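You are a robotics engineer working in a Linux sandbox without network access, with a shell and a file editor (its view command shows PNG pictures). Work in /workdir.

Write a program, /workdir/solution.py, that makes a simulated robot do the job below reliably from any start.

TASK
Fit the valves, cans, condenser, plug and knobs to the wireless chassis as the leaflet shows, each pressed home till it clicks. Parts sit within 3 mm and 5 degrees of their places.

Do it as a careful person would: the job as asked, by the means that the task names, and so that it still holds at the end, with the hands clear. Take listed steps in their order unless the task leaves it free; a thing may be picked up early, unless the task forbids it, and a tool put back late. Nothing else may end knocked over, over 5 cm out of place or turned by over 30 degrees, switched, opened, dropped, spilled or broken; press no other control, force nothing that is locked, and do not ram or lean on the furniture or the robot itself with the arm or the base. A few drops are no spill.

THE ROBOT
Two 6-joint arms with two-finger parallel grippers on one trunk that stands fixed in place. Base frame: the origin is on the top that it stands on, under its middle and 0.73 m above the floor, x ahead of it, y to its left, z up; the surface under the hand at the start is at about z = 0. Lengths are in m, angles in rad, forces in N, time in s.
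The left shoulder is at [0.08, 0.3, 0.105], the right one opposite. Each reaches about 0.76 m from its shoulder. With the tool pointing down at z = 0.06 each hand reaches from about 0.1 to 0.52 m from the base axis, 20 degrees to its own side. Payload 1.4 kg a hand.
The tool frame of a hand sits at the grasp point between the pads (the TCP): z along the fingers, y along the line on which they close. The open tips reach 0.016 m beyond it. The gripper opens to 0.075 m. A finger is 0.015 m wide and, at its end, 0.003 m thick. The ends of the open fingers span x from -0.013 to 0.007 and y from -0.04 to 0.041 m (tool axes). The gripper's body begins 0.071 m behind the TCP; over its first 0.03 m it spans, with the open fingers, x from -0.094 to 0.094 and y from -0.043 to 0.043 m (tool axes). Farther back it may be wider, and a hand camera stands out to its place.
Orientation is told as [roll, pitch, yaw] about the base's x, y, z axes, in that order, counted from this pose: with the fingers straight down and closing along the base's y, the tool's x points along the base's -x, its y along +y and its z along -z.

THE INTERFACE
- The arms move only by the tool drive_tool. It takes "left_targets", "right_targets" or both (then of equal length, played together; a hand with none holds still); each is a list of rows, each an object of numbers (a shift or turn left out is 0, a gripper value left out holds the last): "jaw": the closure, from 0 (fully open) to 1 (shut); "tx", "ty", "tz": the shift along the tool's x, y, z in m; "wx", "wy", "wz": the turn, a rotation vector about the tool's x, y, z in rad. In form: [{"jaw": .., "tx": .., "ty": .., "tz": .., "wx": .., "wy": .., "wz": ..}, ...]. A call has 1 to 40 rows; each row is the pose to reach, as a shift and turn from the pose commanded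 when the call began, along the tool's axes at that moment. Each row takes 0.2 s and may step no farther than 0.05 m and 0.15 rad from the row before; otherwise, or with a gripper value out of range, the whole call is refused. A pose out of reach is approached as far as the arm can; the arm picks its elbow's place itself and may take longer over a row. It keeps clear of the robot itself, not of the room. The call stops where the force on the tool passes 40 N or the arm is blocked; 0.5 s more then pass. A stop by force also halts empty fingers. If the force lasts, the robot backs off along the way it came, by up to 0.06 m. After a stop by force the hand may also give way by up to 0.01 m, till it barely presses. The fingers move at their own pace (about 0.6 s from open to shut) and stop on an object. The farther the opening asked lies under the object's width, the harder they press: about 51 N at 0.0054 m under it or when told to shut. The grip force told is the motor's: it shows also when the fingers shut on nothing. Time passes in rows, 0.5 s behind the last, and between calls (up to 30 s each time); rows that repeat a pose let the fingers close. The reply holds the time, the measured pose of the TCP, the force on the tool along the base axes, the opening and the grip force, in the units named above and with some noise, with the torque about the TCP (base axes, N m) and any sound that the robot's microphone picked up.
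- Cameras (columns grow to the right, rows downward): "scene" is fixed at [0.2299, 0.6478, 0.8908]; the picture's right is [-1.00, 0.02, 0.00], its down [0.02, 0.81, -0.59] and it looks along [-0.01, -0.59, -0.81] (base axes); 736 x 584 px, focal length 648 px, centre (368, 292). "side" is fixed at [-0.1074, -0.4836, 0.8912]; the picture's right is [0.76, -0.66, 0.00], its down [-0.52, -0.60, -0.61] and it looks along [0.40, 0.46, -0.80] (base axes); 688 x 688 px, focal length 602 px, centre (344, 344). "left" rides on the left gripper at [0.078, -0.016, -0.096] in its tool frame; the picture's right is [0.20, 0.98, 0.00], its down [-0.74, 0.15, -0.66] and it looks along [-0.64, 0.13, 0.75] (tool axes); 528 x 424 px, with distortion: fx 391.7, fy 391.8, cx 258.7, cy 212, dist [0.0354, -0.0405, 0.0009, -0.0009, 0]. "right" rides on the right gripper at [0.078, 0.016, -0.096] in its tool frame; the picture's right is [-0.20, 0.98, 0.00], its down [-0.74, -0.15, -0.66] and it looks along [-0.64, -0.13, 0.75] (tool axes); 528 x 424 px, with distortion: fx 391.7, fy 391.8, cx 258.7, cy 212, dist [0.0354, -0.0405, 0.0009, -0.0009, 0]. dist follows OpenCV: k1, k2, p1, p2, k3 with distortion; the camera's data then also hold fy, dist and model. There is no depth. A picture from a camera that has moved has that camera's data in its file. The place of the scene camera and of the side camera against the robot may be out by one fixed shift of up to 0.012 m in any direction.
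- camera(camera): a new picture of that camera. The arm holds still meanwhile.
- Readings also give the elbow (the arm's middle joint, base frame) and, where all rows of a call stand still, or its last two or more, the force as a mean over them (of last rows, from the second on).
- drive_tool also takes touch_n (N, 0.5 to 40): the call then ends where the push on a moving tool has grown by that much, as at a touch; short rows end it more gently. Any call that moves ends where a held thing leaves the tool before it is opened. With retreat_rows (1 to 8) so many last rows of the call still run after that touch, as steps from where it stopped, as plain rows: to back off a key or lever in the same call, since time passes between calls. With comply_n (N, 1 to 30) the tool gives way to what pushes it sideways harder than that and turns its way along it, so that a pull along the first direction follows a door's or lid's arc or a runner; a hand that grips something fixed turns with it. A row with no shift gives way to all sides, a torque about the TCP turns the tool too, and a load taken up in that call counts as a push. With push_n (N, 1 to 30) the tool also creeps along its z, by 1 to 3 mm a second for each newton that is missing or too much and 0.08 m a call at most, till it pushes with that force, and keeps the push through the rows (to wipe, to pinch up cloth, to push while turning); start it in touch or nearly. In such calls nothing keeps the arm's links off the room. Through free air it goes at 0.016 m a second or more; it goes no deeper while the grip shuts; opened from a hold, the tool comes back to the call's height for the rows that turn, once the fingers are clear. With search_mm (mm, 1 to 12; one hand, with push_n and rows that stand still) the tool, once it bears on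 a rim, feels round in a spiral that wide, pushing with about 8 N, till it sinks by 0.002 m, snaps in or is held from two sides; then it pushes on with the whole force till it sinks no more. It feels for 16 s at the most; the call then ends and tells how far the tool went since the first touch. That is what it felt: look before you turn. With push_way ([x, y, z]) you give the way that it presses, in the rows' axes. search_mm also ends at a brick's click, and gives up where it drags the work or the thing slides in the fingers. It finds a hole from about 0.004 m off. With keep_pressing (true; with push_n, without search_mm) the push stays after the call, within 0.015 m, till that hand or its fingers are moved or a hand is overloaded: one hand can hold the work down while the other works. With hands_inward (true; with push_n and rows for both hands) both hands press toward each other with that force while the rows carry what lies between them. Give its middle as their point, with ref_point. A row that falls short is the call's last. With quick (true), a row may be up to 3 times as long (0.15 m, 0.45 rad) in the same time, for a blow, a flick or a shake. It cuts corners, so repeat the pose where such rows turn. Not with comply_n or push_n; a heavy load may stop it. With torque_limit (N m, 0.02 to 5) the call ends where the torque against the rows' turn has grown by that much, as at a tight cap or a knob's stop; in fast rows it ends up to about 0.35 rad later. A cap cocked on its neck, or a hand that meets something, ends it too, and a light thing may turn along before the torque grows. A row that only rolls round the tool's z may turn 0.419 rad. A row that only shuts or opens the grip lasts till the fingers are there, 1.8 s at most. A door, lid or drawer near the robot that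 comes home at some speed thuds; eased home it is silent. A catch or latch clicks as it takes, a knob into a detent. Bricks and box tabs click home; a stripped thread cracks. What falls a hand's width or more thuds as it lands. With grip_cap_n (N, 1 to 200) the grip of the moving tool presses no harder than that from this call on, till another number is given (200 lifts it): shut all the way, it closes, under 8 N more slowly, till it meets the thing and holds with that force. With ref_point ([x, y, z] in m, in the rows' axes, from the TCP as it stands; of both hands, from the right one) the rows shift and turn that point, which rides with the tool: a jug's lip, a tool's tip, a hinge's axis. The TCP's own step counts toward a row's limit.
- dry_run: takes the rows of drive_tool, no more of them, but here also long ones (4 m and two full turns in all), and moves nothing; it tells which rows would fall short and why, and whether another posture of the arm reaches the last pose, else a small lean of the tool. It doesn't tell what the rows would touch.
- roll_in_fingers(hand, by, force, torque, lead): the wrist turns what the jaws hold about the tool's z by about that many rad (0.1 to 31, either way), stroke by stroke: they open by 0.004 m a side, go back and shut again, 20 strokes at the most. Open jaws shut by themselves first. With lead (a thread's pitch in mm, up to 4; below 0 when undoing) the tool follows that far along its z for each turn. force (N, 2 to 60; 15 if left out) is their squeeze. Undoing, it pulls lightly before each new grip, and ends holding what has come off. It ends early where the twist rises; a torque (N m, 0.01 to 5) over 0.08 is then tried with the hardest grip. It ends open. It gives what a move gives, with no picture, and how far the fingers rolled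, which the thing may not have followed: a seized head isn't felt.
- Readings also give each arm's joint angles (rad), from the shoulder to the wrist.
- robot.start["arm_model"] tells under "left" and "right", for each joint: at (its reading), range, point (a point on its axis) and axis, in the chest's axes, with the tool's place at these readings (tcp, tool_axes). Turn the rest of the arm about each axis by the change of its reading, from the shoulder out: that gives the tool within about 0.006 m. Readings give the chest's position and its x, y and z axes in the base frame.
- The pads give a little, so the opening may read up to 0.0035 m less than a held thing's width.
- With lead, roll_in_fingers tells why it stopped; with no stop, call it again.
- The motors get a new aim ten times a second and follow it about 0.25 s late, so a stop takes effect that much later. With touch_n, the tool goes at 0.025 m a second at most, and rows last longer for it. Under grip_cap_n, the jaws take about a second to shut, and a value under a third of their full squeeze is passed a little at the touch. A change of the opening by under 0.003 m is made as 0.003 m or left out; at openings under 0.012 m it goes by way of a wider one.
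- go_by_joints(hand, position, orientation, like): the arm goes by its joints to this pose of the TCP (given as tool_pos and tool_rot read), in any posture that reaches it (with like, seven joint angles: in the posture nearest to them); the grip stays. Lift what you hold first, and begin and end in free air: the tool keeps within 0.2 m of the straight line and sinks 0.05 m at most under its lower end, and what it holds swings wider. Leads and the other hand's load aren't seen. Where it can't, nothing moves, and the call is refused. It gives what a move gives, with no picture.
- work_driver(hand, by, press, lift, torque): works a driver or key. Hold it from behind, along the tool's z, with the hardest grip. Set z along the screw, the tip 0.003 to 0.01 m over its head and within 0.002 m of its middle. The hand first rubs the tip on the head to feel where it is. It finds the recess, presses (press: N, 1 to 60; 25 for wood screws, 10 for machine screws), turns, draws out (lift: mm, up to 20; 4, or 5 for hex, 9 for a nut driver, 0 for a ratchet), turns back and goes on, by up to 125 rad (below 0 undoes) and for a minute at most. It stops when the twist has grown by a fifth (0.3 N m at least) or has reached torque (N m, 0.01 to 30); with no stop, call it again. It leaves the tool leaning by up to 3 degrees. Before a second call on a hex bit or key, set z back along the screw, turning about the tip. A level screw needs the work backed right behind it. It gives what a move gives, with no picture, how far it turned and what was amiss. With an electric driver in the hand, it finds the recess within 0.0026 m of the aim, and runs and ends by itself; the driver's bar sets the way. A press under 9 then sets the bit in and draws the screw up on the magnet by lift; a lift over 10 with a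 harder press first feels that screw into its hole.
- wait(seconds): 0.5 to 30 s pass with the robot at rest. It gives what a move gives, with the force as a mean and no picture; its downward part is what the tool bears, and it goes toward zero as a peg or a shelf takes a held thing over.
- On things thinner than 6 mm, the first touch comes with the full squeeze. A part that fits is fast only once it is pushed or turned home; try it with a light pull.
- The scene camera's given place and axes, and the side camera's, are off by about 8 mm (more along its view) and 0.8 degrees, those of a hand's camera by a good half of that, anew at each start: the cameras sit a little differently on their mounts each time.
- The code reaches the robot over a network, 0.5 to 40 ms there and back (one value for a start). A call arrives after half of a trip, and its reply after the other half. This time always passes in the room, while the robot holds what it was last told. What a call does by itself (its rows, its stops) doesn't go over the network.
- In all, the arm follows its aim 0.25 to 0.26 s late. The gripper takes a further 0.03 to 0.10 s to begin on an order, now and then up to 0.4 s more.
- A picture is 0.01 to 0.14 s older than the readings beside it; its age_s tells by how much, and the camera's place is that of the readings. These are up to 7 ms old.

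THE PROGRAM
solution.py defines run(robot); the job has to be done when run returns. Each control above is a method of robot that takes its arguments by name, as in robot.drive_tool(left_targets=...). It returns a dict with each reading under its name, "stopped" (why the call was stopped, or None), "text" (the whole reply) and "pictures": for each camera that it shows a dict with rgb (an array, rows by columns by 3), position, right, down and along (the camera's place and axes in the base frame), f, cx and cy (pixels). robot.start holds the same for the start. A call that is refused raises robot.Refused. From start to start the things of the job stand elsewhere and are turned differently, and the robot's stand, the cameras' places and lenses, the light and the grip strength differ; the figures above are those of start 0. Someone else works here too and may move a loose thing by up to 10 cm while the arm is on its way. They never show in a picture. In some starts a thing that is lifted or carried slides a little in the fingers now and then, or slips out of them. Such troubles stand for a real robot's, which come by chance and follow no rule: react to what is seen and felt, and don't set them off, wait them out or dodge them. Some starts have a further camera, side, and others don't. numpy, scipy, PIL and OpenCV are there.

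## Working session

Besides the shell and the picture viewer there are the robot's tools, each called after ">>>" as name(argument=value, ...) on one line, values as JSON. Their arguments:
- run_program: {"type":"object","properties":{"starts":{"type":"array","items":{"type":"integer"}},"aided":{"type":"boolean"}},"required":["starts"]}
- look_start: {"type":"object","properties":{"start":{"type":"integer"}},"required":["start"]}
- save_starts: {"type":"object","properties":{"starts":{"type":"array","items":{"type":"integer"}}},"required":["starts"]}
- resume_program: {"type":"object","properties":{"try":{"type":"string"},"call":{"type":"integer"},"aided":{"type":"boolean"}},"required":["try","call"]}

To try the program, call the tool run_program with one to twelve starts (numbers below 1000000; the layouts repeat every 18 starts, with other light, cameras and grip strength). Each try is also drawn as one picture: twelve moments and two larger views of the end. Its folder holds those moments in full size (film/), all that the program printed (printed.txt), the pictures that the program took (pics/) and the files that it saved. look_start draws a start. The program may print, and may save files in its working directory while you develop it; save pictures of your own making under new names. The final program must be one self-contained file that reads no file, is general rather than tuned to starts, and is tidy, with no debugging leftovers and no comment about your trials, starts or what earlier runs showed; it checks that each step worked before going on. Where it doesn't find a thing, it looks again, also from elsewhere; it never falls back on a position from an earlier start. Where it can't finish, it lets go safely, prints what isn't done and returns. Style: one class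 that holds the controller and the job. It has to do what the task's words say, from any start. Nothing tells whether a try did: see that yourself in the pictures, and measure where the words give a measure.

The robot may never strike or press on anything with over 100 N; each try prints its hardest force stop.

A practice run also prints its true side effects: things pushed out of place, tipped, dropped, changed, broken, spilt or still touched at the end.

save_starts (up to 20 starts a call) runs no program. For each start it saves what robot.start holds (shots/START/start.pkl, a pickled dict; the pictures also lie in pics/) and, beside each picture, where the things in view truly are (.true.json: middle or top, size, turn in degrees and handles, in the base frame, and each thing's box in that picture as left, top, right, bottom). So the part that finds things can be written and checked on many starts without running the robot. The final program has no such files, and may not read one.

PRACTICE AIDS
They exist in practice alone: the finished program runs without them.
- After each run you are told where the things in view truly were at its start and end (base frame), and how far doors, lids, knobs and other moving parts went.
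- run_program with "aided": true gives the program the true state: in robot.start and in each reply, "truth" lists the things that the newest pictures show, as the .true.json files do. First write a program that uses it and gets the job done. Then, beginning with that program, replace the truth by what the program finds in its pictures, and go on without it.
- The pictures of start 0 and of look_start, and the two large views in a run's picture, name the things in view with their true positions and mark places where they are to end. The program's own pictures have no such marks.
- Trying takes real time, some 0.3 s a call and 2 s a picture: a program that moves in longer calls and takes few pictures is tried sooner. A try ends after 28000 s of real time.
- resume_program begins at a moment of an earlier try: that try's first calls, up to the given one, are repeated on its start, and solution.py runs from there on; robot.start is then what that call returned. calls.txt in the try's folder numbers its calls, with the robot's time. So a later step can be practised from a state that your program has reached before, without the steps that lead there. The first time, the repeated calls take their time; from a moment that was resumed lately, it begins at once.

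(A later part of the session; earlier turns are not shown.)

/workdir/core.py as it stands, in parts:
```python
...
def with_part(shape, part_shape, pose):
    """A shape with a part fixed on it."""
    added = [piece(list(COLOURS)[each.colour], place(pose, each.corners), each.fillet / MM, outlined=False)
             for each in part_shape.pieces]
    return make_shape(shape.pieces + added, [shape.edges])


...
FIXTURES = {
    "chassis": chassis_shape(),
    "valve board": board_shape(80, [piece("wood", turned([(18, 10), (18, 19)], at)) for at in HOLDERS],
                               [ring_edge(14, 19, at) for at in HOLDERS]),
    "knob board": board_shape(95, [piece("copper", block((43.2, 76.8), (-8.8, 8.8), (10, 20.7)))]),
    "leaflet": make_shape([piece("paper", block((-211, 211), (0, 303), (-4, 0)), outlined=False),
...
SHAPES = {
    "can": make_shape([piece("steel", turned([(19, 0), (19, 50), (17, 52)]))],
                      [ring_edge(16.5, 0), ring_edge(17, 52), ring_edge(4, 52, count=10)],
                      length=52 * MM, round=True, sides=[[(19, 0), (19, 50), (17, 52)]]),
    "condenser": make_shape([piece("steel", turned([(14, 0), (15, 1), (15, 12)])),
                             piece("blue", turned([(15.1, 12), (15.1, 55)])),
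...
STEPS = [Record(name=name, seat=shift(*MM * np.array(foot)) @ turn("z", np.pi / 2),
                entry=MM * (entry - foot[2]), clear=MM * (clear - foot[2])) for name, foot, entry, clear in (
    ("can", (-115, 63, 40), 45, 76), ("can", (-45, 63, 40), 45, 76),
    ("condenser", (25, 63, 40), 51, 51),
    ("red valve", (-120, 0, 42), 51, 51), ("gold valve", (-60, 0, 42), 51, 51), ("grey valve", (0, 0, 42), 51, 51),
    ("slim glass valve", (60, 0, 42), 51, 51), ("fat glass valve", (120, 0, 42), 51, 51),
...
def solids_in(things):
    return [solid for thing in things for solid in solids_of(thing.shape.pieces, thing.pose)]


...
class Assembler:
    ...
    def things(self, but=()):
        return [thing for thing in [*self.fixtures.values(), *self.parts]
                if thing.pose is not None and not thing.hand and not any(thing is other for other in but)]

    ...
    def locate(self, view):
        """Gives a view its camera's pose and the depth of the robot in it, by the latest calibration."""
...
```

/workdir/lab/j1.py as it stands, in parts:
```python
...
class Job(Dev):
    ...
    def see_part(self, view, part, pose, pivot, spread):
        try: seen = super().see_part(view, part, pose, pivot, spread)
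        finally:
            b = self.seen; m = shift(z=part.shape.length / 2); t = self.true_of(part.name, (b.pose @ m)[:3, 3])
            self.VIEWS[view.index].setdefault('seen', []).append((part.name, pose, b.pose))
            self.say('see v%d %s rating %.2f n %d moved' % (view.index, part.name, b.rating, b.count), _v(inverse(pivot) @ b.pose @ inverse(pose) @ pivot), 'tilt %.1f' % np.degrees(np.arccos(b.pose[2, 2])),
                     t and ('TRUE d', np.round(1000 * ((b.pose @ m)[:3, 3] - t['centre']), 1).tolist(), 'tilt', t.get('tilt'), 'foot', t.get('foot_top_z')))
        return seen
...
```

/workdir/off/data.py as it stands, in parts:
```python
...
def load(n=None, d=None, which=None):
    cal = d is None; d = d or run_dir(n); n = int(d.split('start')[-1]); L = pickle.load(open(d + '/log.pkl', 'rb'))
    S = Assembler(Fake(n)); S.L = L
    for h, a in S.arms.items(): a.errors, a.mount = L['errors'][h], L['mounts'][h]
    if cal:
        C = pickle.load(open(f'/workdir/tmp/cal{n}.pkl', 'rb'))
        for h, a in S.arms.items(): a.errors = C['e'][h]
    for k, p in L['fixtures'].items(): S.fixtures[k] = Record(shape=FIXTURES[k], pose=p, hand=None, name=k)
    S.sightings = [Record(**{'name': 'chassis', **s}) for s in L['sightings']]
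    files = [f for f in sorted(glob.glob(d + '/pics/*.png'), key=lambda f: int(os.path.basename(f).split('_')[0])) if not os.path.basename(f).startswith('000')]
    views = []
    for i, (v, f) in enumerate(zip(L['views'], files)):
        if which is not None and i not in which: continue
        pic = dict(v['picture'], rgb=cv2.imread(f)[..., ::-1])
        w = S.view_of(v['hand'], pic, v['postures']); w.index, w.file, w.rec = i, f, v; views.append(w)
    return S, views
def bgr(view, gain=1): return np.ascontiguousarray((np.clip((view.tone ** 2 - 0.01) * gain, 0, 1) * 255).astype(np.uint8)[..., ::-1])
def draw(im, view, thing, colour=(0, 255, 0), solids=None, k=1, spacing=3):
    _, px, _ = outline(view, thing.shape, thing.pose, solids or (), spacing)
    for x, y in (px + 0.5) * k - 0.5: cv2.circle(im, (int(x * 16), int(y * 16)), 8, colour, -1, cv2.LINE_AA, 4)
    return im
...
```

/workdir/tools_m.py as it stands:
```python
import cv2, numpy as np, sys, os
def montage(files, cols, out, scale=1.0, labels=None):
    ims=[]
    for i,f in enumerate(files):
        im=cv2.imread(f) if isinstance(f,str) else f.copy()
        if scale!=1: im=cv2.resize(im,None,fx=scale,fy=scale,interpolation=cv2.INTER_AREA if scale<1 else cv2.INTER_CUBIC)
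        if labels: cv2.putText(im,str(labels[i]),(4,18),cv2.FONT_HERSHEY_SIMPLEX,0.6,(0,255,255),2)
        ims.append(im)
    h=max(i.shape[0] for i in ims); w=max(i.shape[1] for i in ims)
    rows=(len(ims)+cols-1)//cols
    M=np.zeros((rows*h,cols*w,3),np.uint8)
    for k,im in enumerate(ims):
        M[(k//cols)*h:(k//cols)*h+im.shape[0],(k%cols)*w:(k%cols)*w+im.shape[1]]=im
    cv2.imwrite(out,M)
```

View /workdir/runs/020_start0/film.png

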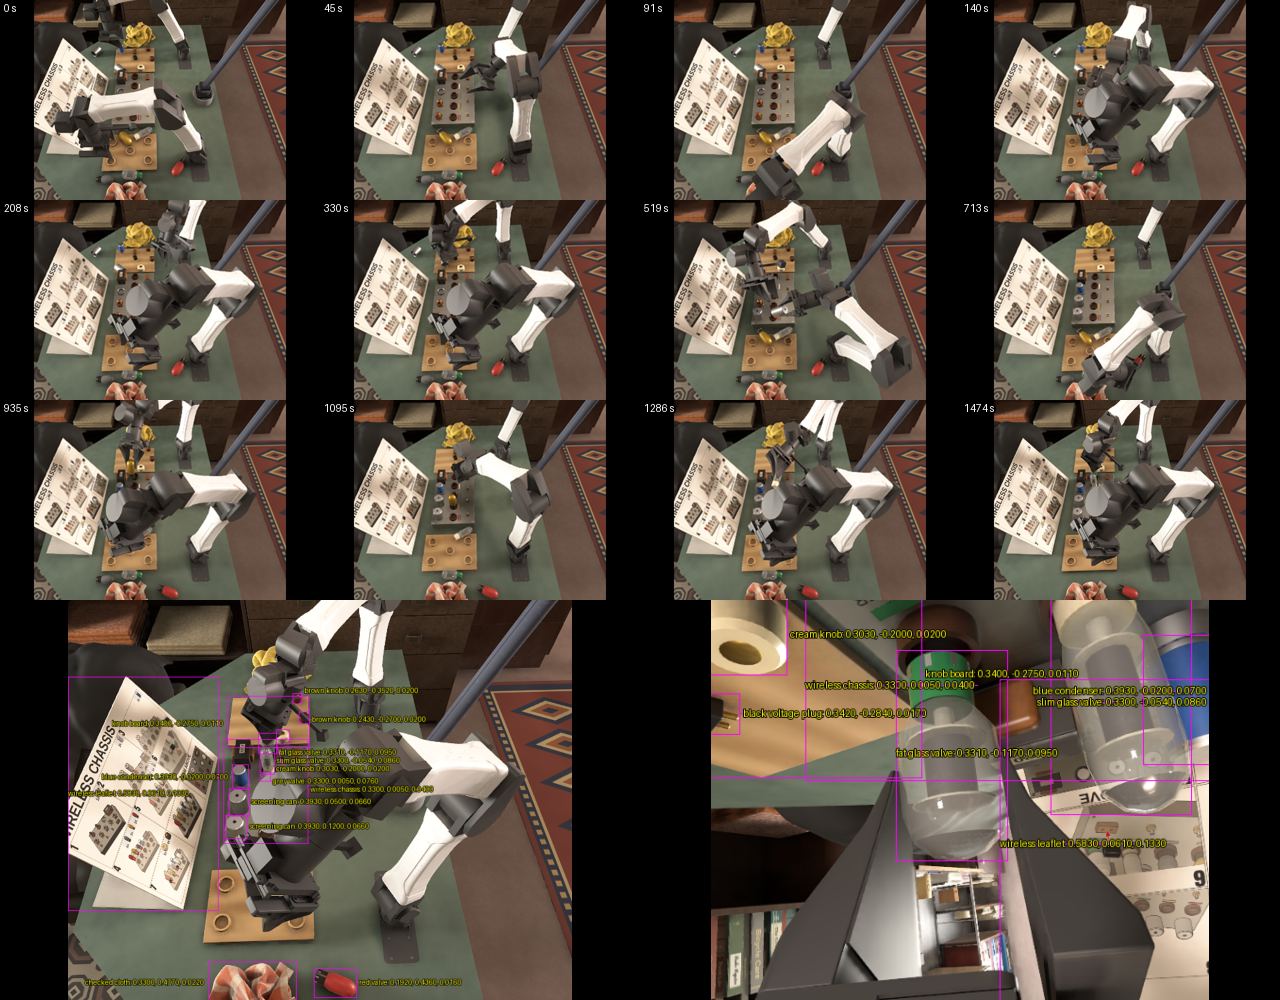

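```bash
cd /workdir/runs/020_start0 && sed -i 's/miss \[[^]]*\]//' out.txt && awk '$1>680 && $1<900' out.txt | grep -v "jaws\|BACK_OUT\|accept" | cut -c14-190 | sed "s/('TRUE d', //; s/'tilt', //; s/'foot', //" | head -130
```

```text
c279   plan red valve left put cost 3.3 (60, 43) w 32.0 None
c279   PICK red valve
c279    TAKE left red valve
c282     see v88 red valve rating 0.96 n 169 moved [-2.1 1.2 -0.0 mm | 0.8 -0.8 0.0 deg] tilt 88.6 [0.8, 1.1, 2.1], 90, [-0.006, 0.038])
c284     settle [-1.5 -1.9 0.4 mm | 0.2 1.0 -0.3 deg] -> [0.4 -0.9 -1.2 mm | 0.2 -0.2 0.2 deg] 2
c286     settle [0.3 0.7 -1.3 mm | -0.3 -0.1 0.3 deg] -> [-0.4 -0.6 -0.7 mm | 0.1 -0.3 0.3 deg] 1
c286     see v89 red valve rating 0.96 n 184 moved [0.3 -1.1 -0.3 mm | -0.2 -0.1 0.0 deg] tilt 88.4 [1.4, 0.1, 1.8], 90, [-0.006, 0.038])
c286     settle [-1.1 0.6 -0.7 mm | -0.1 -0.3 0.4 deg] -> [-1.1 0.6 -0.7 mm | -0.1 -0.3 0.4 deg] 0
c287     settle [-0.3 0.1 0.3 mm | -0.2 0.4 0.2 deg] -> [-0.3 0.1 0.3 mm | -0.2 0.4 0.2 deg] 0
c288     settle [0.3 -0.2 -0.3 mm | 0.0 -0.0 0.1 deg] -> [0.3 -0.2 -0.3 mm | 0.0 -0.0 0.1 deg] 0
c292    see v90 red valve rating 0.97 n 174 moved [-0.2 -0.1 0.1 mm | -0.5 1.6 -0.3 deg] tilt 87.9 [2.1, -0.4, 1.1], 88, [0.052, 0.1])
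c292   plan red valve left put cost 1.7 (62, 42) w 32.0 None
c292   PUT_IN red valve red valve
c294    see v91 red valve rating 0.95 n 174 moved [0.4 -0.3 -0.9 mm | -0.3 -0.1 0.0 deg] tilt 0.3 [-1.2, -3.5, 0.6], 1, [0.073, 0.152])
c294    chassis off [0.2 1.7 1.5 mm | 0.5 -0.1 -0.2 deg]
c294    part against seat [-2.9 -1.8 30.4 mm | -0.7 0.4 1.0 deg]
c297    settle [-3.0 -2.0 0.0 mm | -0.7 0.4 1.0 deg] -> [-1.6 -0.4 -0.6 mm | 0.1 0.3 0.1 deg] 3
c300    settle [-0.5 -1.3 -1.8 mm | -0.2 0.3 -0.2 deg] -> [0.6 -0.0 -0.4 mm | -0.0 -0.0 -0.2 deg] 2
c300    see v92 red valve rating 0.94 n 175 moved [0.1 -0.3 -0.2 mm | -0.4 0.1 0.1 deg] tilt 0.7 [-1.7, -2.9, 0.8], 0, [0.058, 0.136])
c300    chassis off [-0.5 1.4 0.7 mm | 0.3 -0.1 -0.1 deg]
c300    part against seat [1.2 0.7 16.3 mm | 0.4 0.1 0.0 deg]
c300    LOWER left
c304     settle [1.1 0.6 4.3 mm | 0.4 0.1 0.0 deg] -> [-0.3 0.3 -0.3 mm | -0.1 0.2 0.2 deg] 4
c305     nudge F 0.0  z 52.5 [1.1, 0.6, 2.4]
c306     nudge F 0.0  z 51.0 [-0.2, 1.0, 3.5]
c307     nudge F 0.0  z 50.9 [-0.6, 3.2, 5.2]
c308     nudge F 0.0  z 50.9 [-2.0, 6.5, 8.6]
c309    nudge F 6  z 50.1 [0.8, -2.2, 4.6]
c309    SET_UPRIGHT left red valve
c309     see v93 red valve rating 0.96 n 150 moved [0.5 0.0 -0.7 mm | -0.0 -0.1 -0.4 deg] tilt 0.8 [-2.5, -1.7, -0.5], 1, [0.05, 0.129])
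c309     chassis off [-0.6 -0.3 -0.9 mm | 0.2 0.1 -0.2 deg]
c309     part against seat [-1.6 -0.7 8.3 mm | -0.9 -0.5 0.6 deg]
c310    nudge F 0.0  z 50.3 [0.3, -0.6, -1.0]
c311    see v94 red valve rating 0.96 n 174 moved [-0.4 -0.1 0.3 mm | -0.4 -0.1 0.0 deg] tilt 0.8 [-1.8, -2.5, -0.0], 0, [0.061, 0.139])
c311    chassis off [-0.3 1.1 1.0 mm | 0.8 -0.2 -0.2 deg]
c311    part against seat [0.7 1.3 18.4 mm | 0.0 0.2 0.5 deg]
c311    LOWER left
c315     settle [0.7 1.1 6.4 mm | 0.0 0.2 0.5 deg] -> [0.1 0.4 0.1 mm | 0.2 -0.1 -0.2 deg] 4
c316     nudge F 0.0  z 54.1 [2.3, 1.1, 1.3]
c317     nudge F 0.0  z 50.9 [-0.5, 1.1, 2.7]
c318     nudge F 0.0  z 50.8 [-3.5, 4.4, 7.3]
c319     nudge F 0.0  z 50.8 [-1.5, 7.6, 8.1]
c320    nudge F 6  z 49.7 [1.2, -1.1, 3.2]
c320    SET_UPRIGHT left red valve
c320     see v95 red valve rating 0.95 n 148 moved [0.3 -0.0 -0.3 mm | -0.1 0.1 -0.2 deg] tilt 0.2 [-2.1, -2.4, -0.7], 1, [0.05, 0.128])
c320     chassis off [-0.1 -0.5 -0.8 mm | 0.2 0.0 -0.3 deg]
c320     part against seat [-1.7 -0.7 8.0 mm | -0.1 -0.2 0.4 deg]
c321    nudge F 0.0  z 50.1 [0.4, 0.3, -0.2]
c322    see v96 red valve rating 0.95 n 175 moved [-0.4 0.0 0.4 mm | -0.2 0.0 -0.1 deg] tilt 0.4 [-1.7, -2.6, 0.7], 0, [0.057, 0.136])
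c322    chassis off [-0.3 0.1 0.9 mm | 0.4 -0.2 -0.2 deg]
c322    part against seat [0.9 -1.3 15.2 mm | -0.0 0.1 0.1 deg]
c322    LOWER left
c327     settle [-0.8 -2.0 3.2 mm | -0.0 0.1 0.1 deg] -> [-0.2 -1.2 -1.1 mm | -0.5 0.1 0.1 deg] 5
c328     nudge F 0.0  z 54.1 [2.5, 0.7, 1.3]
c329     nudge F 0.0  z 52.4 [0.3, 1.8, 2.8]
c330     nudge F 0.0  z 52.2 [2.1, 1.3, 3.1]
c331    nudge F 6  z 51.2 [0.0, 0.1, 4.2]
c331    SET_UPRIGHT left red valve
c331     see v97 red valve rating 0.94 n 177 moved [0.3 0.1 -0.3 mm | -0.0 -0.2 -0.3 deg] tilt 0.8 [-0.8, -1.4, -1.0], 0, [0.052, 0.13])
c331     chassis off [-2.0 1.3 -1.2 mm | 0.2 0.2 0.2 deg]
c331     part against seat [3.2 3.1 9.8 mm | 0.5 -0.5 -0.1 deg]
c332    nudge F 0.0  z 52.0 [-0.9, -0.2, -1.0]
c333    see v98 red valve rating 0.95 n 175 moved [-0.1 -0.1 0.0 mm | -0.3 0.1 0.1 deg] tilt 0.4 [-1.5, -2.3, 0.3], 0, [0.058, 0.136])
c333    chassis off [-0.4 0.1 0.6 mm | 0.3 -0.2 -0.0 deg]
c333    part against seat [-0.4 -2.0 16.0 mm | 0.1 0.2 0.2 deg]
c333    LOWER left
c338     settle [1.3 -1.4 4.0 mm | 0.1 0.2 0.2 deg] -> [-0.3 1.3 0.3 mm | 0.2 -0.0 0.1 deg] 5
c339     nudge F 0.0  z 52.9 [0.7, 1.1, 1.8]
c340     nudge F 0.0  z 51.9 [0.5, 1.0, 1.8]
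c341     nudge F 0.0  z 50.6 [-0.6, 1.4, 2.6]
c342     nudge F 0.0  z 49.7 [-1.9, 1.3, 6.2]
c343    nudge F 6  z 49.3 [0.0, -1.8, 3.1]
c343    SET_UPRIGHT left red valve
c343     see v99 red valve rating 0.96 n 149 moved [0.3 -0.1 -0.4 mm | -0.1 0.0 -0.2 deg] tilt 0.2 [-1.0, -0.7, -1.0], 0, [0.05, 0.128])
c343     chassis off [-1.7 1.3 -0.9 mm | 0.2 0.1 0.1 deg]
c343     part against seat [-1.9 -0.7 7.8 mm | -0.1 -0.1 0.2 deg]
c344    nudge F 0.0  z 49.9 [1.3, 0.1, 0.6]
c345  TROUBLE Trouble("the red valve didn't click") put_in:1771 < work_on:1812
c345  RECOVER
c349  WORK_ON red valve
c349   plan red valve left put cost 1.6 (62, 42) w 32.0 None
c349   PUT_IN red valve red valve
c351    see v100 red valve rating 0.95 n 173 moved [-1.0 0.4 1.8 mm | -0.2 -0.2 -0.0 deg] tilt 1.1 [-2.6, -5.4, 0.1], 1, [0.07, 0.149])
c351  TROUBLE Trouble("the chassis isn't where it was") see_chassis:1452 < see_chassis:1916 < see_seat:1712 < see_seat:1919 < put_in:1754 < work_on:1812
c351  RECOVER
c355  WORK_ON red valve
c355   plan red valve left put cost 1.7 (61, 42) w 32.0 None
c355   PUT_IN red valve red valve
c356    see v101 red valve rating 0.95 n 173 moved [-0.0 0.0 0.1 mm | -0.1 -0.0 -0.1 deg] tilt 0.5 [-2.7, -5.5, -0.7], 1, [0.075, 0.154])
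c356  TROUBLE Trouble("the chassis isn't where it was") see_chassis:1452 < see_chassis:1916 < see_seat:1712 < see_seat:1919 < put_in:1754 < work_on:1812
c356  RECOVER
c359  WORK_ON red valve
c359   plan red valve left put cost 1.7 (61, 42) w 32.0 None
c359   PUT_IN red valve red valve
c360    see v102 red valve rating 0.95 n 173 moved [-0.0 -0.0 0.1 mm | -0.1 -0.0 -0.1 deg] tilt 0.4 [-2.5, -4.8, -0.8], 1, [0.075, 0.154])
c360  TROUBLE Trouble("the chassis isn't where it was") see_chassis:1452 < see_chassis:1916 < see_seat:1712 < see_seat:1919 < put_in:1754 < work_on:1812
c360  RECOVER
c363  WORK_ON red valve
c363   plan red valve left put cost 1.8 (61, 42) w 32.0 None
c363   PUT_IN red valve red valve
c364    see v103 red valve rating 0.95 n 173 moved [-0.0 -0.0 0.0 mm | -0.1 -0.0 -0.1 deg] tilt 0.4 [-1.6, -4.8, -0.6], 1, [0.075, 0.154])
c364  TROUBLE Trouble("the chassis isn't where it was") see_chassis:1452 < see_chassis:1916 < see_seat:1712 < see_seat:1919 < put_in:1754 < work_on:1812
c364  RECOVER
c367  WORK_ON red valve
c367   plan red valve left put cost 1.8 (61, 42) w 32.0 None
c367   PUT_IN red valve red valve
c368    see v104 red valve rating 0.95 n 173 moved [-0.0 0.0 0.0 mm | -0.1 0.0 -0.1 deg] tilt 0.4 [-1.6, -4.9, -0.6], 1, [0.075, 0.154])
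c368  TROUBLE Trouble("the chassis isn't where it was") see_chassis:1452 < see_chassis:1916 < see_seat:1712 < see_seat:1919 < put_in:1754 < work_on:1812
c368  RECOVER
c371  WORK_ON red valve
c371   plan red valve left put cost 1.8 (61, 42) w 32.0 None
c371   PUT_IN red valve red valve
c372    see v105 red valve rating 0.95 n 173 moved [-0.0 -0.0 0.0 mm | -0.1 -0.0 -0.0 deg] tilt 0.5 [-2.0, -5.0, -0.8], 1, [0.075, 0.154])
c372  TROUBLE Trouble("the chassis isn't where it was") see_chassis:1452 < see_chassis:1916 < see_seat:1712 < see_seat:1919 < put_in:1754 < work_on:1812
c372  RECOVER
c375  WORK_ON gold valve
c375   SET_ASIDE red valve
c378    see v106 red valve rating 0.95 n 173 moved [0.2 -0.2 -0.4 mm | -0.1 0.2 -0.2 deg] tilt 90.2 [1.6, -0.8, 1.9], 91, [0.016, 0.061])
c379    LOWER left
c380     settle [0.2 -1.2 1.3 mm | -0.3 -0.2 -0.3 deg] -> [0.1 -0.4 0.3 mm | -0.0 -0.1 -0.2 deg] 1
c381     nudge F 0.0  z 18.0 [-1.0, 1.3, 5.4]
c382     nudge F 0.0  z 18.5 [-1.7, 2.5, 6.6]
c383     nudge F 0.0  z 18.3 [-0.9, 1.3, 8.6]
c384     nudge F 0.0  z 18.0 [-1.7, 1.5, 10.7]
c384    LET_GO left red valve
c386   INSPECT gold valve
c390   plan gold valve left pass cost 1.7 (-60, 14) w 25.6 (40, 65)
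c390   PICK gold valve
c390    TAKE left gold valve
c392     see v110 gold valve rating 0.95 n 148 moved [-0.6 -1.3 -1.0 mm | 0.4 -0.3 -0.0 deg] tilt 89.8 [1.7, -3.7, 0.7], 90, [0.01, 0.044])
```

```bash
cd /workdir/off && python3 - <<'EOF'
import re
s=open('data.py').read()
s=s.replace("    for k, p in L['fixtures'].items(): S.fixtures[k] = Record(shape=FIXTURES[k], pose=p, hand=None, name=k)\n","    for k, p in L['fixtures'].items(): S.fixtures[k].pose = p\n")
s+='''
def restore(S, v):
    """Sets S to the state at which a view was taken."""
    r = v.rec; S.parts = [Record(name=k, shape=SHAPES[k], pose=p, hand=h, votes=0.0, tried=[], last_seen=None) for k, p, h in r['parts']]
    for k, p in r['fixtures'].items(): S.fixtures[k].pose = p
    for h, a in S.arms.items():
        a.errors = r['errors'][h]; a.joints, a.opening = v.postures[h]; a.lag = np.zeros(6); a.part = None
        if h in r['grips']: a.part = [p for p in S.parts if p.hand == h][0]; a.grip = r['grips'][h][1]
    left = [p.name for p in S.parts]; S.chassis.shape = FIXTURES['chassis']
    for k in r.get('done', None) if 'done' in r else [k for k, st in enumerate(STEPS) if [x.name for x in STEPS[k:]].count(st.name) > left.count(st.name)]:
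        S.chassis.shape = with_part(S.chassis.shape, SHAPES[STEPS[k].name], STEPS[k].seat)
    S.locate(v)
def show(d, which, cols=3, scale=1.0, out='/workdir/tmp/m.png', plain=False):
    S, V = load(d=d, which=which); ims = []
    for v in V:
        restore(S, v); im = bgr(v)
        if not plain:
            held = [p for p in S.parts if p.hand]
            draw(im, v, Record(shape=S.chassis.shape, pose=v.rec.get('chassis', S.chassis.pose)), (0, 255, 0) if 'chassis' in v.rec else (0, 255, 255), solids_in(held))
            for name, guess, seen in v.rec.get('seen', [])[:1]: draw(im, v, Record(shape=SHAPES[name], pose=seen), (255, 0, 255))
            if 'seen' not in v.rec:
                for p in S.things(but=[S.chassis]): draw(im, v, p, (255, 255, 0))
        ims.append(im)
    montage(ims, cols, out, scale, [v.index for v in V]); return S, V
'''
open('data.py','w').write(s)
EOF
cat > sh.py <<'EOF'
from data import *
a=sys.argv; d=sorted(glob.glob(f'/workdir/runs/{a[1]}*'))[-1]
show(d,[int(x) for x in a[2].split(',')],int(a[3]) if len(a)>3 else 3,float(a[4]) if len(a)>4 else 1,plain=len(a)>5)
EOF
OMP_NUM_THREADS=1 python3 sh.py 020 92,93,97,100 2 1.2; grep -n "fat glass" ../runs/020_start0/out.txt | tail -12 | cut -c1-200; tail -32 ../runs/020_start0/out.txt | cut -c1-170
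```

```text
755:1436.2  1722 c705     see v172 fat glass valve rating 0.95 n 167 moved [-0.4 -0.0 -0.1 mm | 0.2 2.4 -0.2 deg] tilt 2.2 ('TRUE d', [-9.1, -2.8, 0.8], 'tilt', 4, 'foot', [0.048, 0.131])
759:1438.7  1726 c707    see v173 fat glass valve rating 0.95 n 181 moved [0.2 0.1 -0.1 mm | -0.1 -0.7 -0.2 deg] tilt 1.1 ('TRUE d', [-7.8, -2.9, 1.3], 'tilt', 2, 'foot', [0.059, 0.141])
769:1449.9  1743 c717    SET_UPRIGHT right fat glass valve
770:1449.9  1744 c717     see v174 fat glass valve rating 0.96 n 182 moved [-0.7 -0.0 -0.2 mm | -0.1 3.6 -0.3 deg] tilt 3.2 ('TRUE d', [-7.8, -3.2, 0.5], 'tilt', 4, 'foot', [0.048, 0.131])
774:1452.6  1748 c719    see v175 fat glass valve rating 0.95 n 181 moved [0.4 0.1 0.5 mm | 0.2 -1.9 -0.3 deg] tilt 2.2 ('TRUE d', [-7.9, -2.9, 1.2], 'tilt', 1, 'foot', [0.057, 0.138])
784:1461.6  1762 c727    SET_UPRIGHT right fat glass valve
785:1461.6  1762 c727     see v176 fat glass valve rating 0.95 n 177 moved [-1.2 -0.4 0.3 mm | -0.5 4.1 -0.1 deg] tilt 3.8 ('TRUE d', [-8.3, -3.2, -0.2], 'tilt', 4, 'foot', [0.048, 0.131])
789:1464.4  1766 c729    see v177 fat glass valve rating 0.95 n 184 moved [0.7 0.5 -0.7 mm | 0.8 -1.8 -0.1 deg] tilt 2.0 ('TRUE d', [-8.3, -2.5, 0.5], 'tilt', 0, 'foot', [0.058, 0.138])
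799:1471.2  1776 c735    SET_UPRIGHT right fat glass valve
800:1471.2  1776 c735     see v178 fat glass valve rating 0.93 n 152 moved [-0.1 -0.1 0.3 mm | -0.3 0.1 -0.2 deg] tilt 0.4 ('TRUE d', [-7.5, -3.7, -0.5], 'tilt', 2, 'foot', [0.048, 0.13])
804:1474.0  1780 c737  TROUBLE Trouble("the fat glass valve didn't click") put_in:1771 < work_on:1812
805:1474.0  1780 c737  END ['red valve', 'fat glass valve', 'plug', 'brown knob', 'cream knob', 'brown knob']
1452.6  1748 c719    see v175 fat glass valve rating 0.95 n 181 moved [0.4 0.1 0.5 mm | 0.2 -1.9 -0.3 deg] tilt 2.2 ('TRUE d', [-7.9, -2.9, 1.2], 'tilt', 1, 'foot', [0.05
1452.6  1748 c719    chassis off [-0.0 1.0 0.2 mm | 0.5 0.1 0.3 deg]
1452.6  1748 c719    part against seat [-2.3 -0.8 17.2 mm | -0.1 1.8 -0.1 deg]
1452.6  1748 c719    LOWER right
1456.1  1753 c722     settle [-0.4 -1.0 5.2 mm | -0.1 1.8 -0.1 deg] -> [0.0 -0.0 0.5 mm | -0.2 -0.1 -0.2 deg] 3
1457.2  1755 c723     nudge F 0.0  z 52.1 [-1.3, 0.4, 3.9]
1458.3  1757 c724     nudge F 0.0  z 52.0 [2.0, 3.5, 2.7]
1459.4  1759 c725     nudge F 0.0  z 49.6 [0.1, 0.3, 5.1]
1460.5  1760 c726     nudge F 0.0  z 49.2 [-2.9, 1.5, 5.0]
1461.6  1762 c727    nudge F 6  z 49.2 [-0.6, -0.1, 4.2]
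1461.6  1762 c727    SET_UPRIGHT right fat glass valve
1461.6  1762 c727     see v176 fat glass valve rating 0.95 n 177 moved [-1.2 -0.4 0.3 mm | -0.5 4.1 -0.1 deg] tilt 3.8 ('TRUE d', [-8.3, -3.2, -0.2], 'tilt', 4, 'foot', [
1461.6  1762 c727     chassis off [-0.4 -0.7 -0.6 mm | -0.3 0.0 0.1 deg]
1461.6  1762 c727     part against seat [1.8 -0.4 8.5 mm | -0.8 -3.4 0.9 deg]
1462.8  1764 c728    nudge F 0.0  z 50.1 [0.3, -0.7, -1.2]
1464.4  1766 c729    see v177 fat glass valve rating 0.95 n 184 moved [0.7 0.5 -0.7 mm | 0.8 -1.8 -0.1 deg] tilt 2.0 ('TRUE d', [-8.3, -2.5, 0.5], 'tilt', 0, 'foot', [0.0
1464.4  1766 c729    chassis off [0.7 0.7 -0.7 mm | 0.3 0.0 0.2 deg]
1464.4  1766 c729    part against seat [1.0 -0.5 17.3 mm | 0.6 1.7 -0.3 deg]
1464.4  1766 c729    LOWER right
1465.6  1768 c730     settle [-0.7 -0.2 5.3 mm | 0.6 1.7 -0.3 deg] -> [0.2 0.5 -0.2 mm | 0.2 0.3 -0.1 deg] 1
1466.7  1770 c731     nudge F 0.0  z 51.5 [1.0, 3.5, 2.8]
1467.8  1771 c732     nudge F 0.0  z 50.9 [1.1, 1.0, 4.4]
1468.9  1773 c733     nudge F 0.0  z 50.1 [1.5, 3.6, 3.8]
1470.0  1774 c734     nudge F 0.0  z 48.8 [0.0, 1.7, 7.0]
1471.2  1776 c735    nudge F 6  z 48.5 [-2.4, -2.1, 3.7]
1471.2  1776 c735    SET_UPRIGHT right fat glass valve
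1471.2  1776 c735     see v178 fat glass valve rating 0.93 n 152 moved [-0.1 -0.1 0.3 mm | -0.3 0.1 -0.2 deg] tilt 0.4 ('TRUE d', [-7.5, -3.7, -0.5], 'tilt', 2, 'foot', [
1471.2  1776 c735     chassis off [0.7 0.3 -1.1 mm | -0.4 -0.0 -0.2 deg]
1471.2  1776 c735     part against seat [0.8 -0.2 7.6 mm | -0.5 0.4 0.7 deg]
1472.4  1778 c736    nudge F 0.0  z 49.2 [-0.9, -0.6, 0.2]
1474.0  1780 c737  TROUBLE Trouble("the fat glass valve didn't click") put_in:1771 < work_on:1812
1474.0  1780 c737  END ['red valve', 'fat glass valve', 'plug', 'brown knob', 'cream knob', 'brown knob']
```

View /workdir/tmp/m.png

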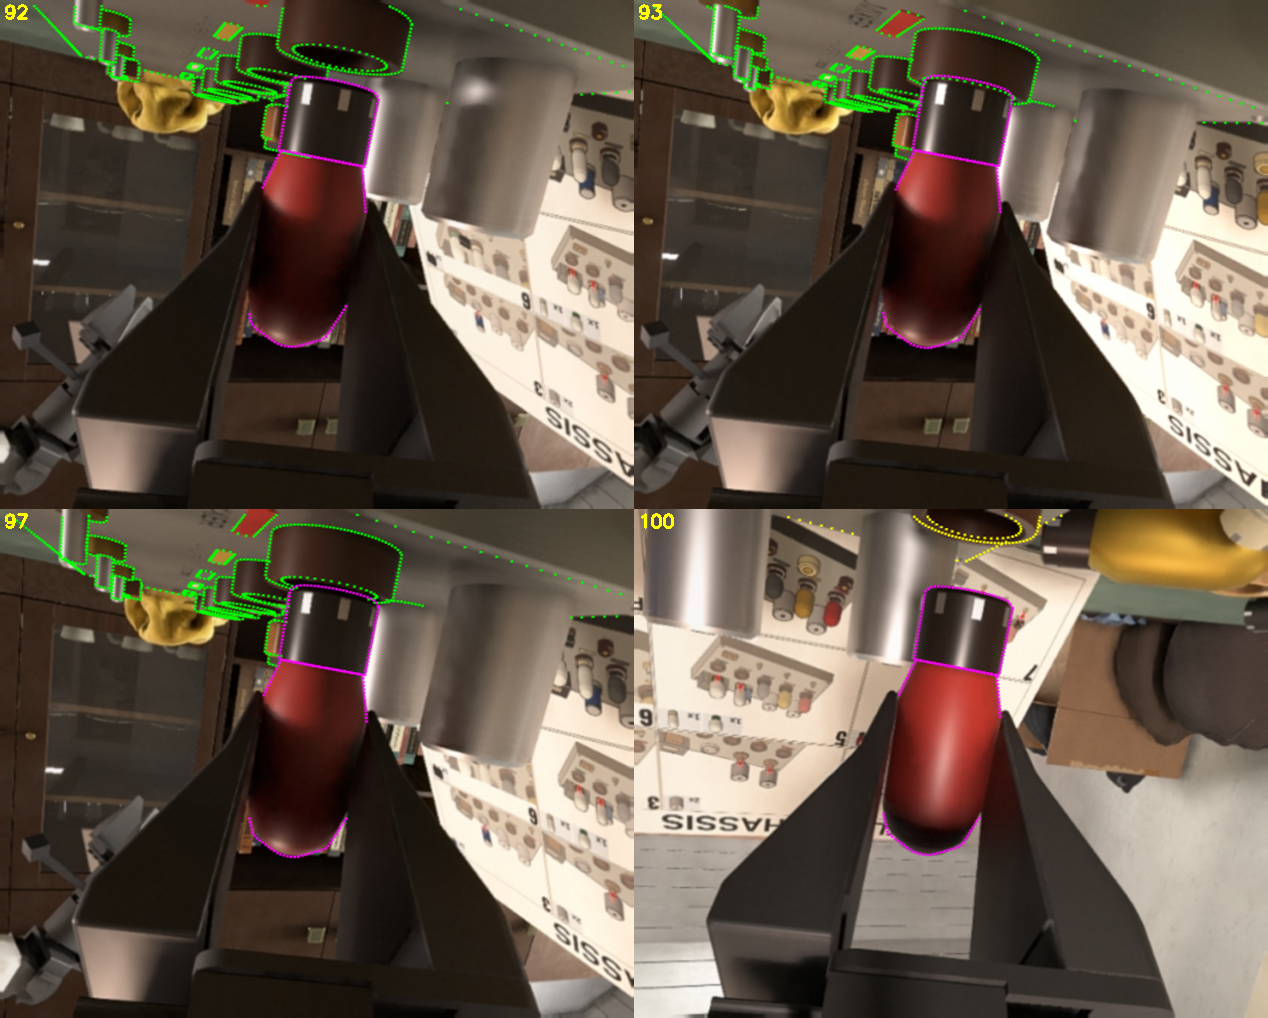

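```bash
cd /workdir/runs && stat -c '%y %n' 016_start*/pics/000_scene.png 016_start*/log.pkl 2>/dev/null | sort | cut -c12-19,36- ; nproc; head -5 020_start0/calls.txt; sed -n '200,215p' 020_start0/calls.txt | cut -c1-150; awk '{print $3}' 020_start0/calls.txt | sort | uniq -c | sort -rn | head -5; ps aux --sort=-%cpu | head -5 | cut -c1-200
```

```text
00:00:00 016_start1/pics/000_scene.png
00:00:00 016_start2/pics/000_scene.png
00:00:00 016_start3/pics/000_scene.png
00:00:00 016_start4/pics/000_scene.png
00:00:00 016_start5/pics/000_scene.png
00:00:00 016_start6/pics/000_scene.png
00:00:00 016_start7/pics/000_scene.png
00:00:00 016_start8/pics/000_scene.png
00:00:00 016_start9/pics/000_scene.png
07:19:40 016_start4/log.pkl
07:19:55 016_start6/log.pkl
07:19:55 016_start7/log.pkl
07:19:59 016_start8/log.pkl
07:20:00 016_start1/log.pkl
07:20:04 016_start2/log.pkl
07:20:04 016_start3/log.pkl
07:20:10 016_start5/log.pkl
07:20:24 016_start9/log.pkl
2
1 0.8 s go_by_joints
2 2.5 s drive_tool
3 3.2 s go_by_joints
4 4.9 s drive_tool
5 7.4 s drive_tool
200 426.0 s drive_tool
201 428.3 s drive_tool
202 432.8 s drive_tool
203 433.9 s drive_tool
204 437.7 s drive_tool
205 437.7 s camera
206 442.3 s drive_tool
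207 445.4 s drive_tool
208 445.4 s camera
209 450.0 s drive_tool
210 454.3 s drive_tool
211 454.3 s camera
212 461.7 s drive_tool
213 464.4 s drive_tool
214 465.6 s drive_tool
215 465.6 s camera
    901 s
USER       PID %CPU %MEM    VSZ   RSS TTY      STAT START   TIME COMMAND
root      2568  0.3  0.0      0     0 ?        I    07:06   0:33 [kdamond.0]
root         1  0.2  0.3  65400 13648 ?        S<Ll 05:33   0:41 /process_api --firecracker-init --addr 0.0.0.0:2024 --max-ws-buffer-size 32768 --block-local-connections --log-vsock-port 5002 --contro
root       433  0.0  0.0   5544  1076 ?        Sl   05:33   0:04 line_io_tools/binary_backend --uid 1000 --gid 1000 --startup-timeout 60 --env {"AWS_CA_BUNDLE": "/etc/ssl/certs/ca-certificates.crt", "
```

```bash
cd /workdir/runs/020_start0 && awk '$1>617 && $1<680 || $1>880' out.txt | grep -v "jaws\|BACK_OUT\|accept\|settle\|chassis off" | grep -A22 "SET_UPRIGHT" | grep "SET_UP\|against\|see v\|nudge F [1-9]\|heard\|PRESS" | cut -c14-190 | sed "s/('TRUE d', //; s/'tilt', //; s/'foot', //; s/rating//; s/moved//" | head -70
```

```text
c254    SET_UPRIGHT right condenser
c254     see v82 condenser  0.84 n 198  [0.4 0.2 -0.3 mm | -0.1 0.4 -0.2 deg] tilt 0.9 [-3.1, -4.5, -0.4], 0, [0.052, 0.112])
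c254     part against seat [-2.0 -2.7 11.7 mm | -0.7 0.0 -0.2 deg]
c256    see v83 condenser  0.83 n 198  [0.3 0.1 -0.3 mm | -0.1 0.1 -0.0 deg] tilt 0.7 [-2.7, -5.3, 1.4], 1, [0.056, 0.117])
c256    part against seat [-1.7 -1.9 16.2 mm | -0.3 0.2 -0.1 deg]
c267    nudge F 6  z 45.3 [-1.3, 0.5, 1.7]
c267    SET_UPRIGHT right condenser
c267     see v84 condenser  0.87 n 154  [-1.4 -0.4 1.1 mm | 0.2 -1.0 -0.1 deg] tilt 1.2 [-1.9, -4.2, -0.9], 1, [0.046, 0.106])
c267     part against seat [1.0 2.6 5.5 mm | 1.2 -0.6 0.0 deg]
c267     see v84 condenser  0.86 n 156  [0.4 1.2 0.3 mm | -0.4 0.4 0.0 deg] tilt 0.9 [-2.4, -5.4, -0.6], 1, [0.046, 0.106])
c267    PRESS right
c268     nudge F 12  z 39.0 [3.7, 3.2, 11.8]
c269     nudge F 16  z 37.9 [1.1, 1.5, 14.2]
 snap
c270     nudge F 19  z 35.8 [-2.5, -1.9, 16.6]
c392     see v110 gold valve  0.95 n 148  [-0.6 -1.3 -1.0 mm | 0.4 -0.3 -0.0 deg] tilt 89.8 [1.7, -3.7, 0.7], 90, [0.01, 0.044])
c395     see v111 gold valve  0.95 n 170  [-0.3 1.4 0.1 mm | -0.0 0.3 -0.0 deg] tilt 90.1 [0.5, -4.5, 1.0], 90, [0.01, 0.044])
c400    see v112 gold valve  0.90 n 209  [0.5 -0.3 -1.0 mm | -0.1 -1.9 0.2 deg] tilt 91.8 [0.6, -3.8, 0.8], 90, [0.058, 0.092])
c402    see v113 gold valve  0.90 n 209  [0.6 0.2 0.5 mm | -0.4 1.3 -0.3 deg] tilt 9.7 [-4.1, -2.8, 0.2], 9, [0.155, 0.246])
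c405     see v114 gold valve  0.97 n 139  [3.2 1.2 1.5 mm | 0.1 -0.0 0.0 deg] tilt 9.7 [-4.0, -6.4, 0.1], 9, [0.156, 0.247])
c407     see v115 gold valve  0.98 n 166  [0.2 -0.1 -0.5 mm | 0.1 1.9 0.0 deg] tilt 11.5 [-4.1, -6.5, -0.4], 9, [0.156, 0.247])
c438    SET_UPRIGHT right gold valve
c438     see v119 gold valve  0.96 n 141  [-0.7 0.0 -0.3 mm | -0.2 3.4 0.3 deg] tilt 3.2 [-3.7, -4.4, -0.8], 1, [0.049, 0.136])
c438     part against seat [2.0 -0.2 7.1 mm | -0.5 -2.8 -0.3 deg]
c438     see v119 gold valve  0.96 n 138  [0.2 0.0 -0.1 mm | 0.2 1.9 -0.0 deg] tilt 1.3 [-3.3, -4.4, -0.9], 1, [0.049, 0.136])
c438    PRESS right
c439     nudge F 12  z 45.2 [0.2, 0.4, 9.3]
c440     nudge F 16  z 42.6 [0.2, 0.1, 14.1]
c441     nudge F 19  z 41.2 [0.7, 0.4, 15.9]
 snap
 pop
c450    see v120 gold valve  0.97 n 167  [0.6 0.2 0.2 mm | 0.4 -2.9 -0.2 deg] tilt 2.5 [-2.0, -5.4, -0.5], 1, [0.076, 0.162])
c450    part against seat [0.6 -3.5 33.2 mm | -0.0 2.5 -0.9 deg]
c456    see v121 gold valve  0.97 n 167  [0.2 0.1 -0.1 mm | 0.1 -0.8 -0.0 deg] tilt 0.8 [-1.6, -5.4, 0.6], 2, [0.057, 0.145])
c456    part against seat [-0.5 -1.9 15.9 mm | 0.1 0.5 0.5 deg]
c466    SET_UPRIGHT right gold valve
c466     see v122 gold valve  0.97 n 144  [-0.4 -0.0 -0.1 mm | -0.1 2.0 0.1 deg] tilt 1.6 [-1.6, -6.2, -0.7], 2, [0.05, 0.137])
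c466     part against seat [0.6 -0.2 8.0 mm | 0.3 -1.3 -0.1 deg]
c468    see v123 gold valve  0.97 n 167  [0.5 0.0 0.2 mm | 0.2 -2.3 -0.0 deg] tilt 2.9 [-1.6, -5.3, 1.0], 1, [0.06, 0.146])
c468    part against seat [-1.7 -0.8 17.9 mm | 0.2 2.7 -0.3 deg]
c476    nudge F 6  z 49.2 [-3.1, -0.6, 2.0]
c476    SET_UPRIGHT right gold valve
c476     see v124 gold valve  0.97 n 147  [-0.4 0.0 -0.1 mm | -0.0 1.9 0.1 deg] tilt 1.5 [-1.8, -6.0, -0.3], 2, [0.05, 0.137])
c476     part against seat [2.0 0.7 8.3 mm | 0.3 -1.3 -0.3 deg]
c478    see v125 gold valve  0.96 n 167  [0.4 0.0 0.1 mm | 0.1 -1.7 -0.1 deg] tilt 2.1 [-1.1, -5.2, 1.3], 1, [0.059, 0.145])
c478    part against seat [-1.3 -1.3 16.8 mm | 0.1 1.7 0.1 deg]
c489    nudge F 6  z 48.1 [0.9, 0.5, 5.2]
c489    SET_UPRIGHT right gold valve
c489     see v126 gold valve  0.96 n 141  [-0.5 -0.0 -0.1 mm | -0.1 2.3 0.2 deg] tilt 2.1 [-2.7, -5.0, -0.5], 2, [0.048, 0.136])
c489     part against seat [0.5 -0.2 7.1 mm | 0.2 -1.9 -0.1 deg]
c489     see v126 gold valve  0.96 n 138  [0.0 -0.1 -0.0 mm | 0.1 0.6 -0.0 deg] tilt 1.6 [-2.7, -4.9, -0.5], 2, [0.048, 0.136])
c490     nudge F 6  z 47.8 [3.1, 3.5, 6.9]
c491     nudge F 6  z 46.7 [-4.0, -2.6, 3.9]
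c491     see v127 gold valve  0.96 n 139  [-0.0 -0.0 -0.0 mm | -0.0 0.1 -0.0 deg] tilt 0.9 [-2.7, -6.2, -1.6], 1, [0.048, 0.135])
c491     part against seat [0.7 -0.2 6.5 mm | -0.1 -0.7 -0.1 deg]
c491     see v127 gold valve  0.96 n 136  [0.0 -0.1 -0.0 mm | 0.1 0.7 -0.0 deg] tilt 0.2 [-2.7, -6.1, -1.7], 1, [0.048, 0.135])
c491    PRESS right
c492     nudge F 12  z 45.4 [0.1, 1.2, 8.9]
c493     nudge F 16  z 42.7 [-1.1, 0.8, 13.6]
c494     nudge F 19  z 41.6 [-0.7, -0.2, 15.8]
c495     nudge F 22  z 40.6 [-1.0, -1.1, 19.1]
8 snap
c496     nudge F 25  z 34.9 [-0.4, 0.0, 21.6]
c564    SET_UPRIGHT right grey valve
c564     see v140 grey valve  0.97 n 133  [-0.2 -0.1 0.1 mm | -0.2 0.9 0.2 deg] tilt 1.5 [-4.6, -3.5, -0.9], 2, [0.05, 0.119])
c564     part against seat [-1.1 2.3 8.4 mm | 1.6 0.2 -0.1 deg]
c566    see v141 grey valve  0.97 n 149  [0.0 0.0 0.2 mm | 0.3 -0.6 -0.1 deg] tilt 0.5 [-3.9, -4.1, 0.5], 0, [0.06, 0.128])
c566    part against seat [0.6 -1.5 17.5 mm | -0.6 0.0 -0.4 deg]
c577    nudge F 6  z 48.7 [1.0, 0.4, 4.0]
c577    SET_UPRIGHT right grey valve
```

```bash
cd /workdir/runs/020_start0 && grep -n "c43[0-9] \|c44[0-9] \|pop\|!!" out.txt | cut -c1-220 | sed "s/('TRUE d', //; s/'tilt', //; s/'foot', //; s/rating//; s/moved//" | head -40; grep "c24[3-9] \|c25[0-9] \|c26[0-7] " out.txt | cut -c14-200 | sed "s/('TRUE d', //; s/'tilt', //; s/'foot', //; s/rating//; s/moved//"
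```

```text
445: 952.9  1121 c432     settle [-1.0 -0.1 4.8 mm | -0.2 -0.0 -0.7 deg] -> [0.4 0.0 -1.7 mm | 0.1 -0.1 0.0 deg] 5
446: 954.0  1123 c433     nudge F 0.0  z 52.5 [1.6, 5.0, 1.3]
447: 955.1  1124 c434     nudge F 0.0  z 50.3 [1.7, 3.2, 2.1]
448: 956.3  1126 c435     nudge F 0.0  z 50.1 [1.9, 3.5, 2.8]
449: 957.4  1127 c436     nudge F 0.0  z 49.0 [1.8, 4.5, 4.2]
450: 958.5  1129 c437     nudge F 0.0  z 48.4 [-0.4, 0.6, 3.7]
451: 959.6  1131 c438    nudge F 6  z 48.0 [-0.6, 1.6, 5.5]
452: 959.6  1131 c438    SET_UPRIGHT right gold valve
453: 959.6  1131 c438     see v119 gold valve  0.96 n 141  [-0.7 0.0 -0.3 mm | -0.2 3.4 0.3 deg] tilt 3.2 [-3.7, -4.4, -0.8], 1, [0.049, 0.136])
454: 959.6  1131 c438     chassis off [-0.1 -1.1 -0.8 mm | -0.4 -0.0 0.0 deg]
455: 959.6  1131 c438     part against seat [2.0 -0.2 7.1 mm | -0.5 -2.8 -0.3 deg]
456: 959.6  1131 c438     see v119 gold valve  0.96 n 138  [0.2 0.0 -0.1 mm | 0.2 1.9 -0.0 deg] tilt 1.3 [-3.3, -4.4, -0.9], 1, [0.049, 0.136])
457: 959.6  1131 c438    PRESS right
458: 960.9  1133 c439     nudge F 12  z 45.2 [0.2, 0.4, 9.3]
459: 962.0  1135 c440     nudge F 16  z 42.6 [0.2, 0.1, 14.1]
460: 963.1  1136 c441     nudge F 19  z 41.2 [0.7, 0.4, 15.9]
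461:  !! 964.3 ['stops so far: 1, the hardest at 40 N', 'stopped in row 3 (right hand): the force on the tool passed its limit at 40 N (the readings are from after the stop); the commanded pose is now the measured one']
463: 965.0  1139 c443  TROUBLE Trouble('stopped in row 3 (right hand): the force on the tool passed its limit at 40 N (the readings are from after the stop); the commanded pose is now the measured one') drive:978 < nudge
464: 965.0  1139 c443  RECOVER
465: 967.2  1142 c445   BACK_OUT left
466: 968.0  1143 c446   BACK_OUT right
467:  heard 969.9 pop
468: 971.2  1147 c448  WORK_ON gold valve
469: 971.2  1147 c448   plan gold valve right put cost 0.3 (44, 56) w 34.0 None
470: 971.2  1147 c448   PUT_IN gold valve gold valve
c243    see v80 condenser  0.84 n 198  [-0.1 0.3 0.2 mm | 0.2 0.1 -0.1 deg] tilt 0.5 [-3.8, -3.9, 0.1], 1, [0.075, 0.135])
c243    chassis off [0.3 0.5 0.7 mm | -0.1 0.1 -0.4 deg]
c243    part against seat [-2.2 -2.8 34.5 mm | -0.5 -0.2 0.5 deg]
c244    settle [-2.1 -2.9 0.0 mm | -0.5 -0.2 0.5 deg] -> [-0.1 -0.5 -0.9 mm | -0.3 0.0 -0.1 deg] 1
c248    settle [-3.3 -1.5 -2.6 mm | -0.4 0.7 0.1 deg] -> [-3.6 -2.8 -5.7 mm | -0.6 0.8 0.1 deg] 3
c248    see v81 condenser  0.81 n 199  [-0.7 -0.3 0.5 mm | 0.1 -0.4 -0.3 deg] tilt 0.6 [-2.0, -3.6, 0.1], 1, [0.053, 0.113])
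c248    chassis off [0.7 0.4 1.1 mm | -0.4 0.0 0.0 deg]
c248    part against seat [-4.0 -2.6 12.4 mm | -0.2 0.2 -0.4 deg]
c248    LOWER right
c249     settle [-3.9 -2.6 -1.6 mm | -0.2 0.2 -0.4 deg] -> [0.6 0.0 -0.2 mm | 0.2 0.1 0.1 deg] 1
c250     nudge F 0.0  z 52.0 [3.2, 1.7, 2.3]
c251     nudge F 0.0  z 52.0 [3.9, 3.5, 3.2]
c252     nudge F 0.0  z 51.3 [3.5, 3.2, 7.9]
c253     nudge F 0.0  z 51.1 [-0.5, -1.2, 5.1]
c254    nudge F 6  z 50.9 [3.6, 1.0, 6.1]
c254    SET_UPRIGHT right condenser
c254     see v82 condenser  0.84 n 198  [0.4 0.2 -0.3 mm | -0.1 0.4 -0.2 deg] tilt 0.9 [-3.1, -4.5, -0.4], 0, [0.052, 0.112])
c254     chassis off [0.9 0.2 0.4 mm | -0.5 -0.1 0.1 deg]
c254     part against seat [-2.0 -2.7 11.7 mm | -0.7 0.0 -0.2 deg]
c255    nudge F 0.0  z 52.0 [1.2, 0.8, 1.0]
c256    see v83 condenser  0.83 n 198  [0.3 0.1 -0.3 mm | -0.1 0.1 -0.0 deg] tilt 0.7 [-2.7, -5.3, 1.4], 1, [0.056, 0.117])
c256    chassis off [0.9 0.4 1.8 mm | -0.4 0.1 0.0 deg]
c256    part against seat [-1.7 -1.9 16.2 mm | -0.3 0.2 -0.1 deg]
c256    LOWER right
c261     settle [-1.6 -2.0 2.2 mm | -0.3 0.2 -0.1 deg] -> [0.5 0.0 1.6 mm | -0.0 0.0 0.0 deg] 5
c262     nudge F 0.0  z 53.6 [5.2, 3.2, 0.4]
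c263     nudge F 0.0  z 50.4 [4.5, 3.6, 2.1]
c264     nudge F 0.0  z 49.9 [4.0, 2.0, 1.9]
c265     nudge F 0.0  z 49.7 [0.5, 0.5, 0.8]
c266     nudge F 0.0  z 49.3 [1.7, 2.2, 1.4]
c267    nudge F 6  z 45.3 [-1.3, 0.5, 1.7]
c267    SET_UPRIGHT right condenser
c267     see v84 condenser  0.87 n 154  [-1.4 -0.4 1.1 mm | 0.2 -1.0 -0.1 deg] tilt 1.2 [-1.9, -4.2, -0.9], 1, [0.046, 0.106])
c267     chassis off [1.6 0.6 0.3 mm | -0.6 -0.0 -0.1 deg]
c267     part against seat [1.0 2.6 5.5 mm | 1.2 -0.6 0.0 deg]
c267     see v84 condenser  0.86 n 156  [0.4 1.2 0.3 mm | -0.4 0.4 0.0 deg] tilt 0.9 [-2.4, -5.4, -0.6], 1, [0.046, 0.106])
c267    PRESS right
```

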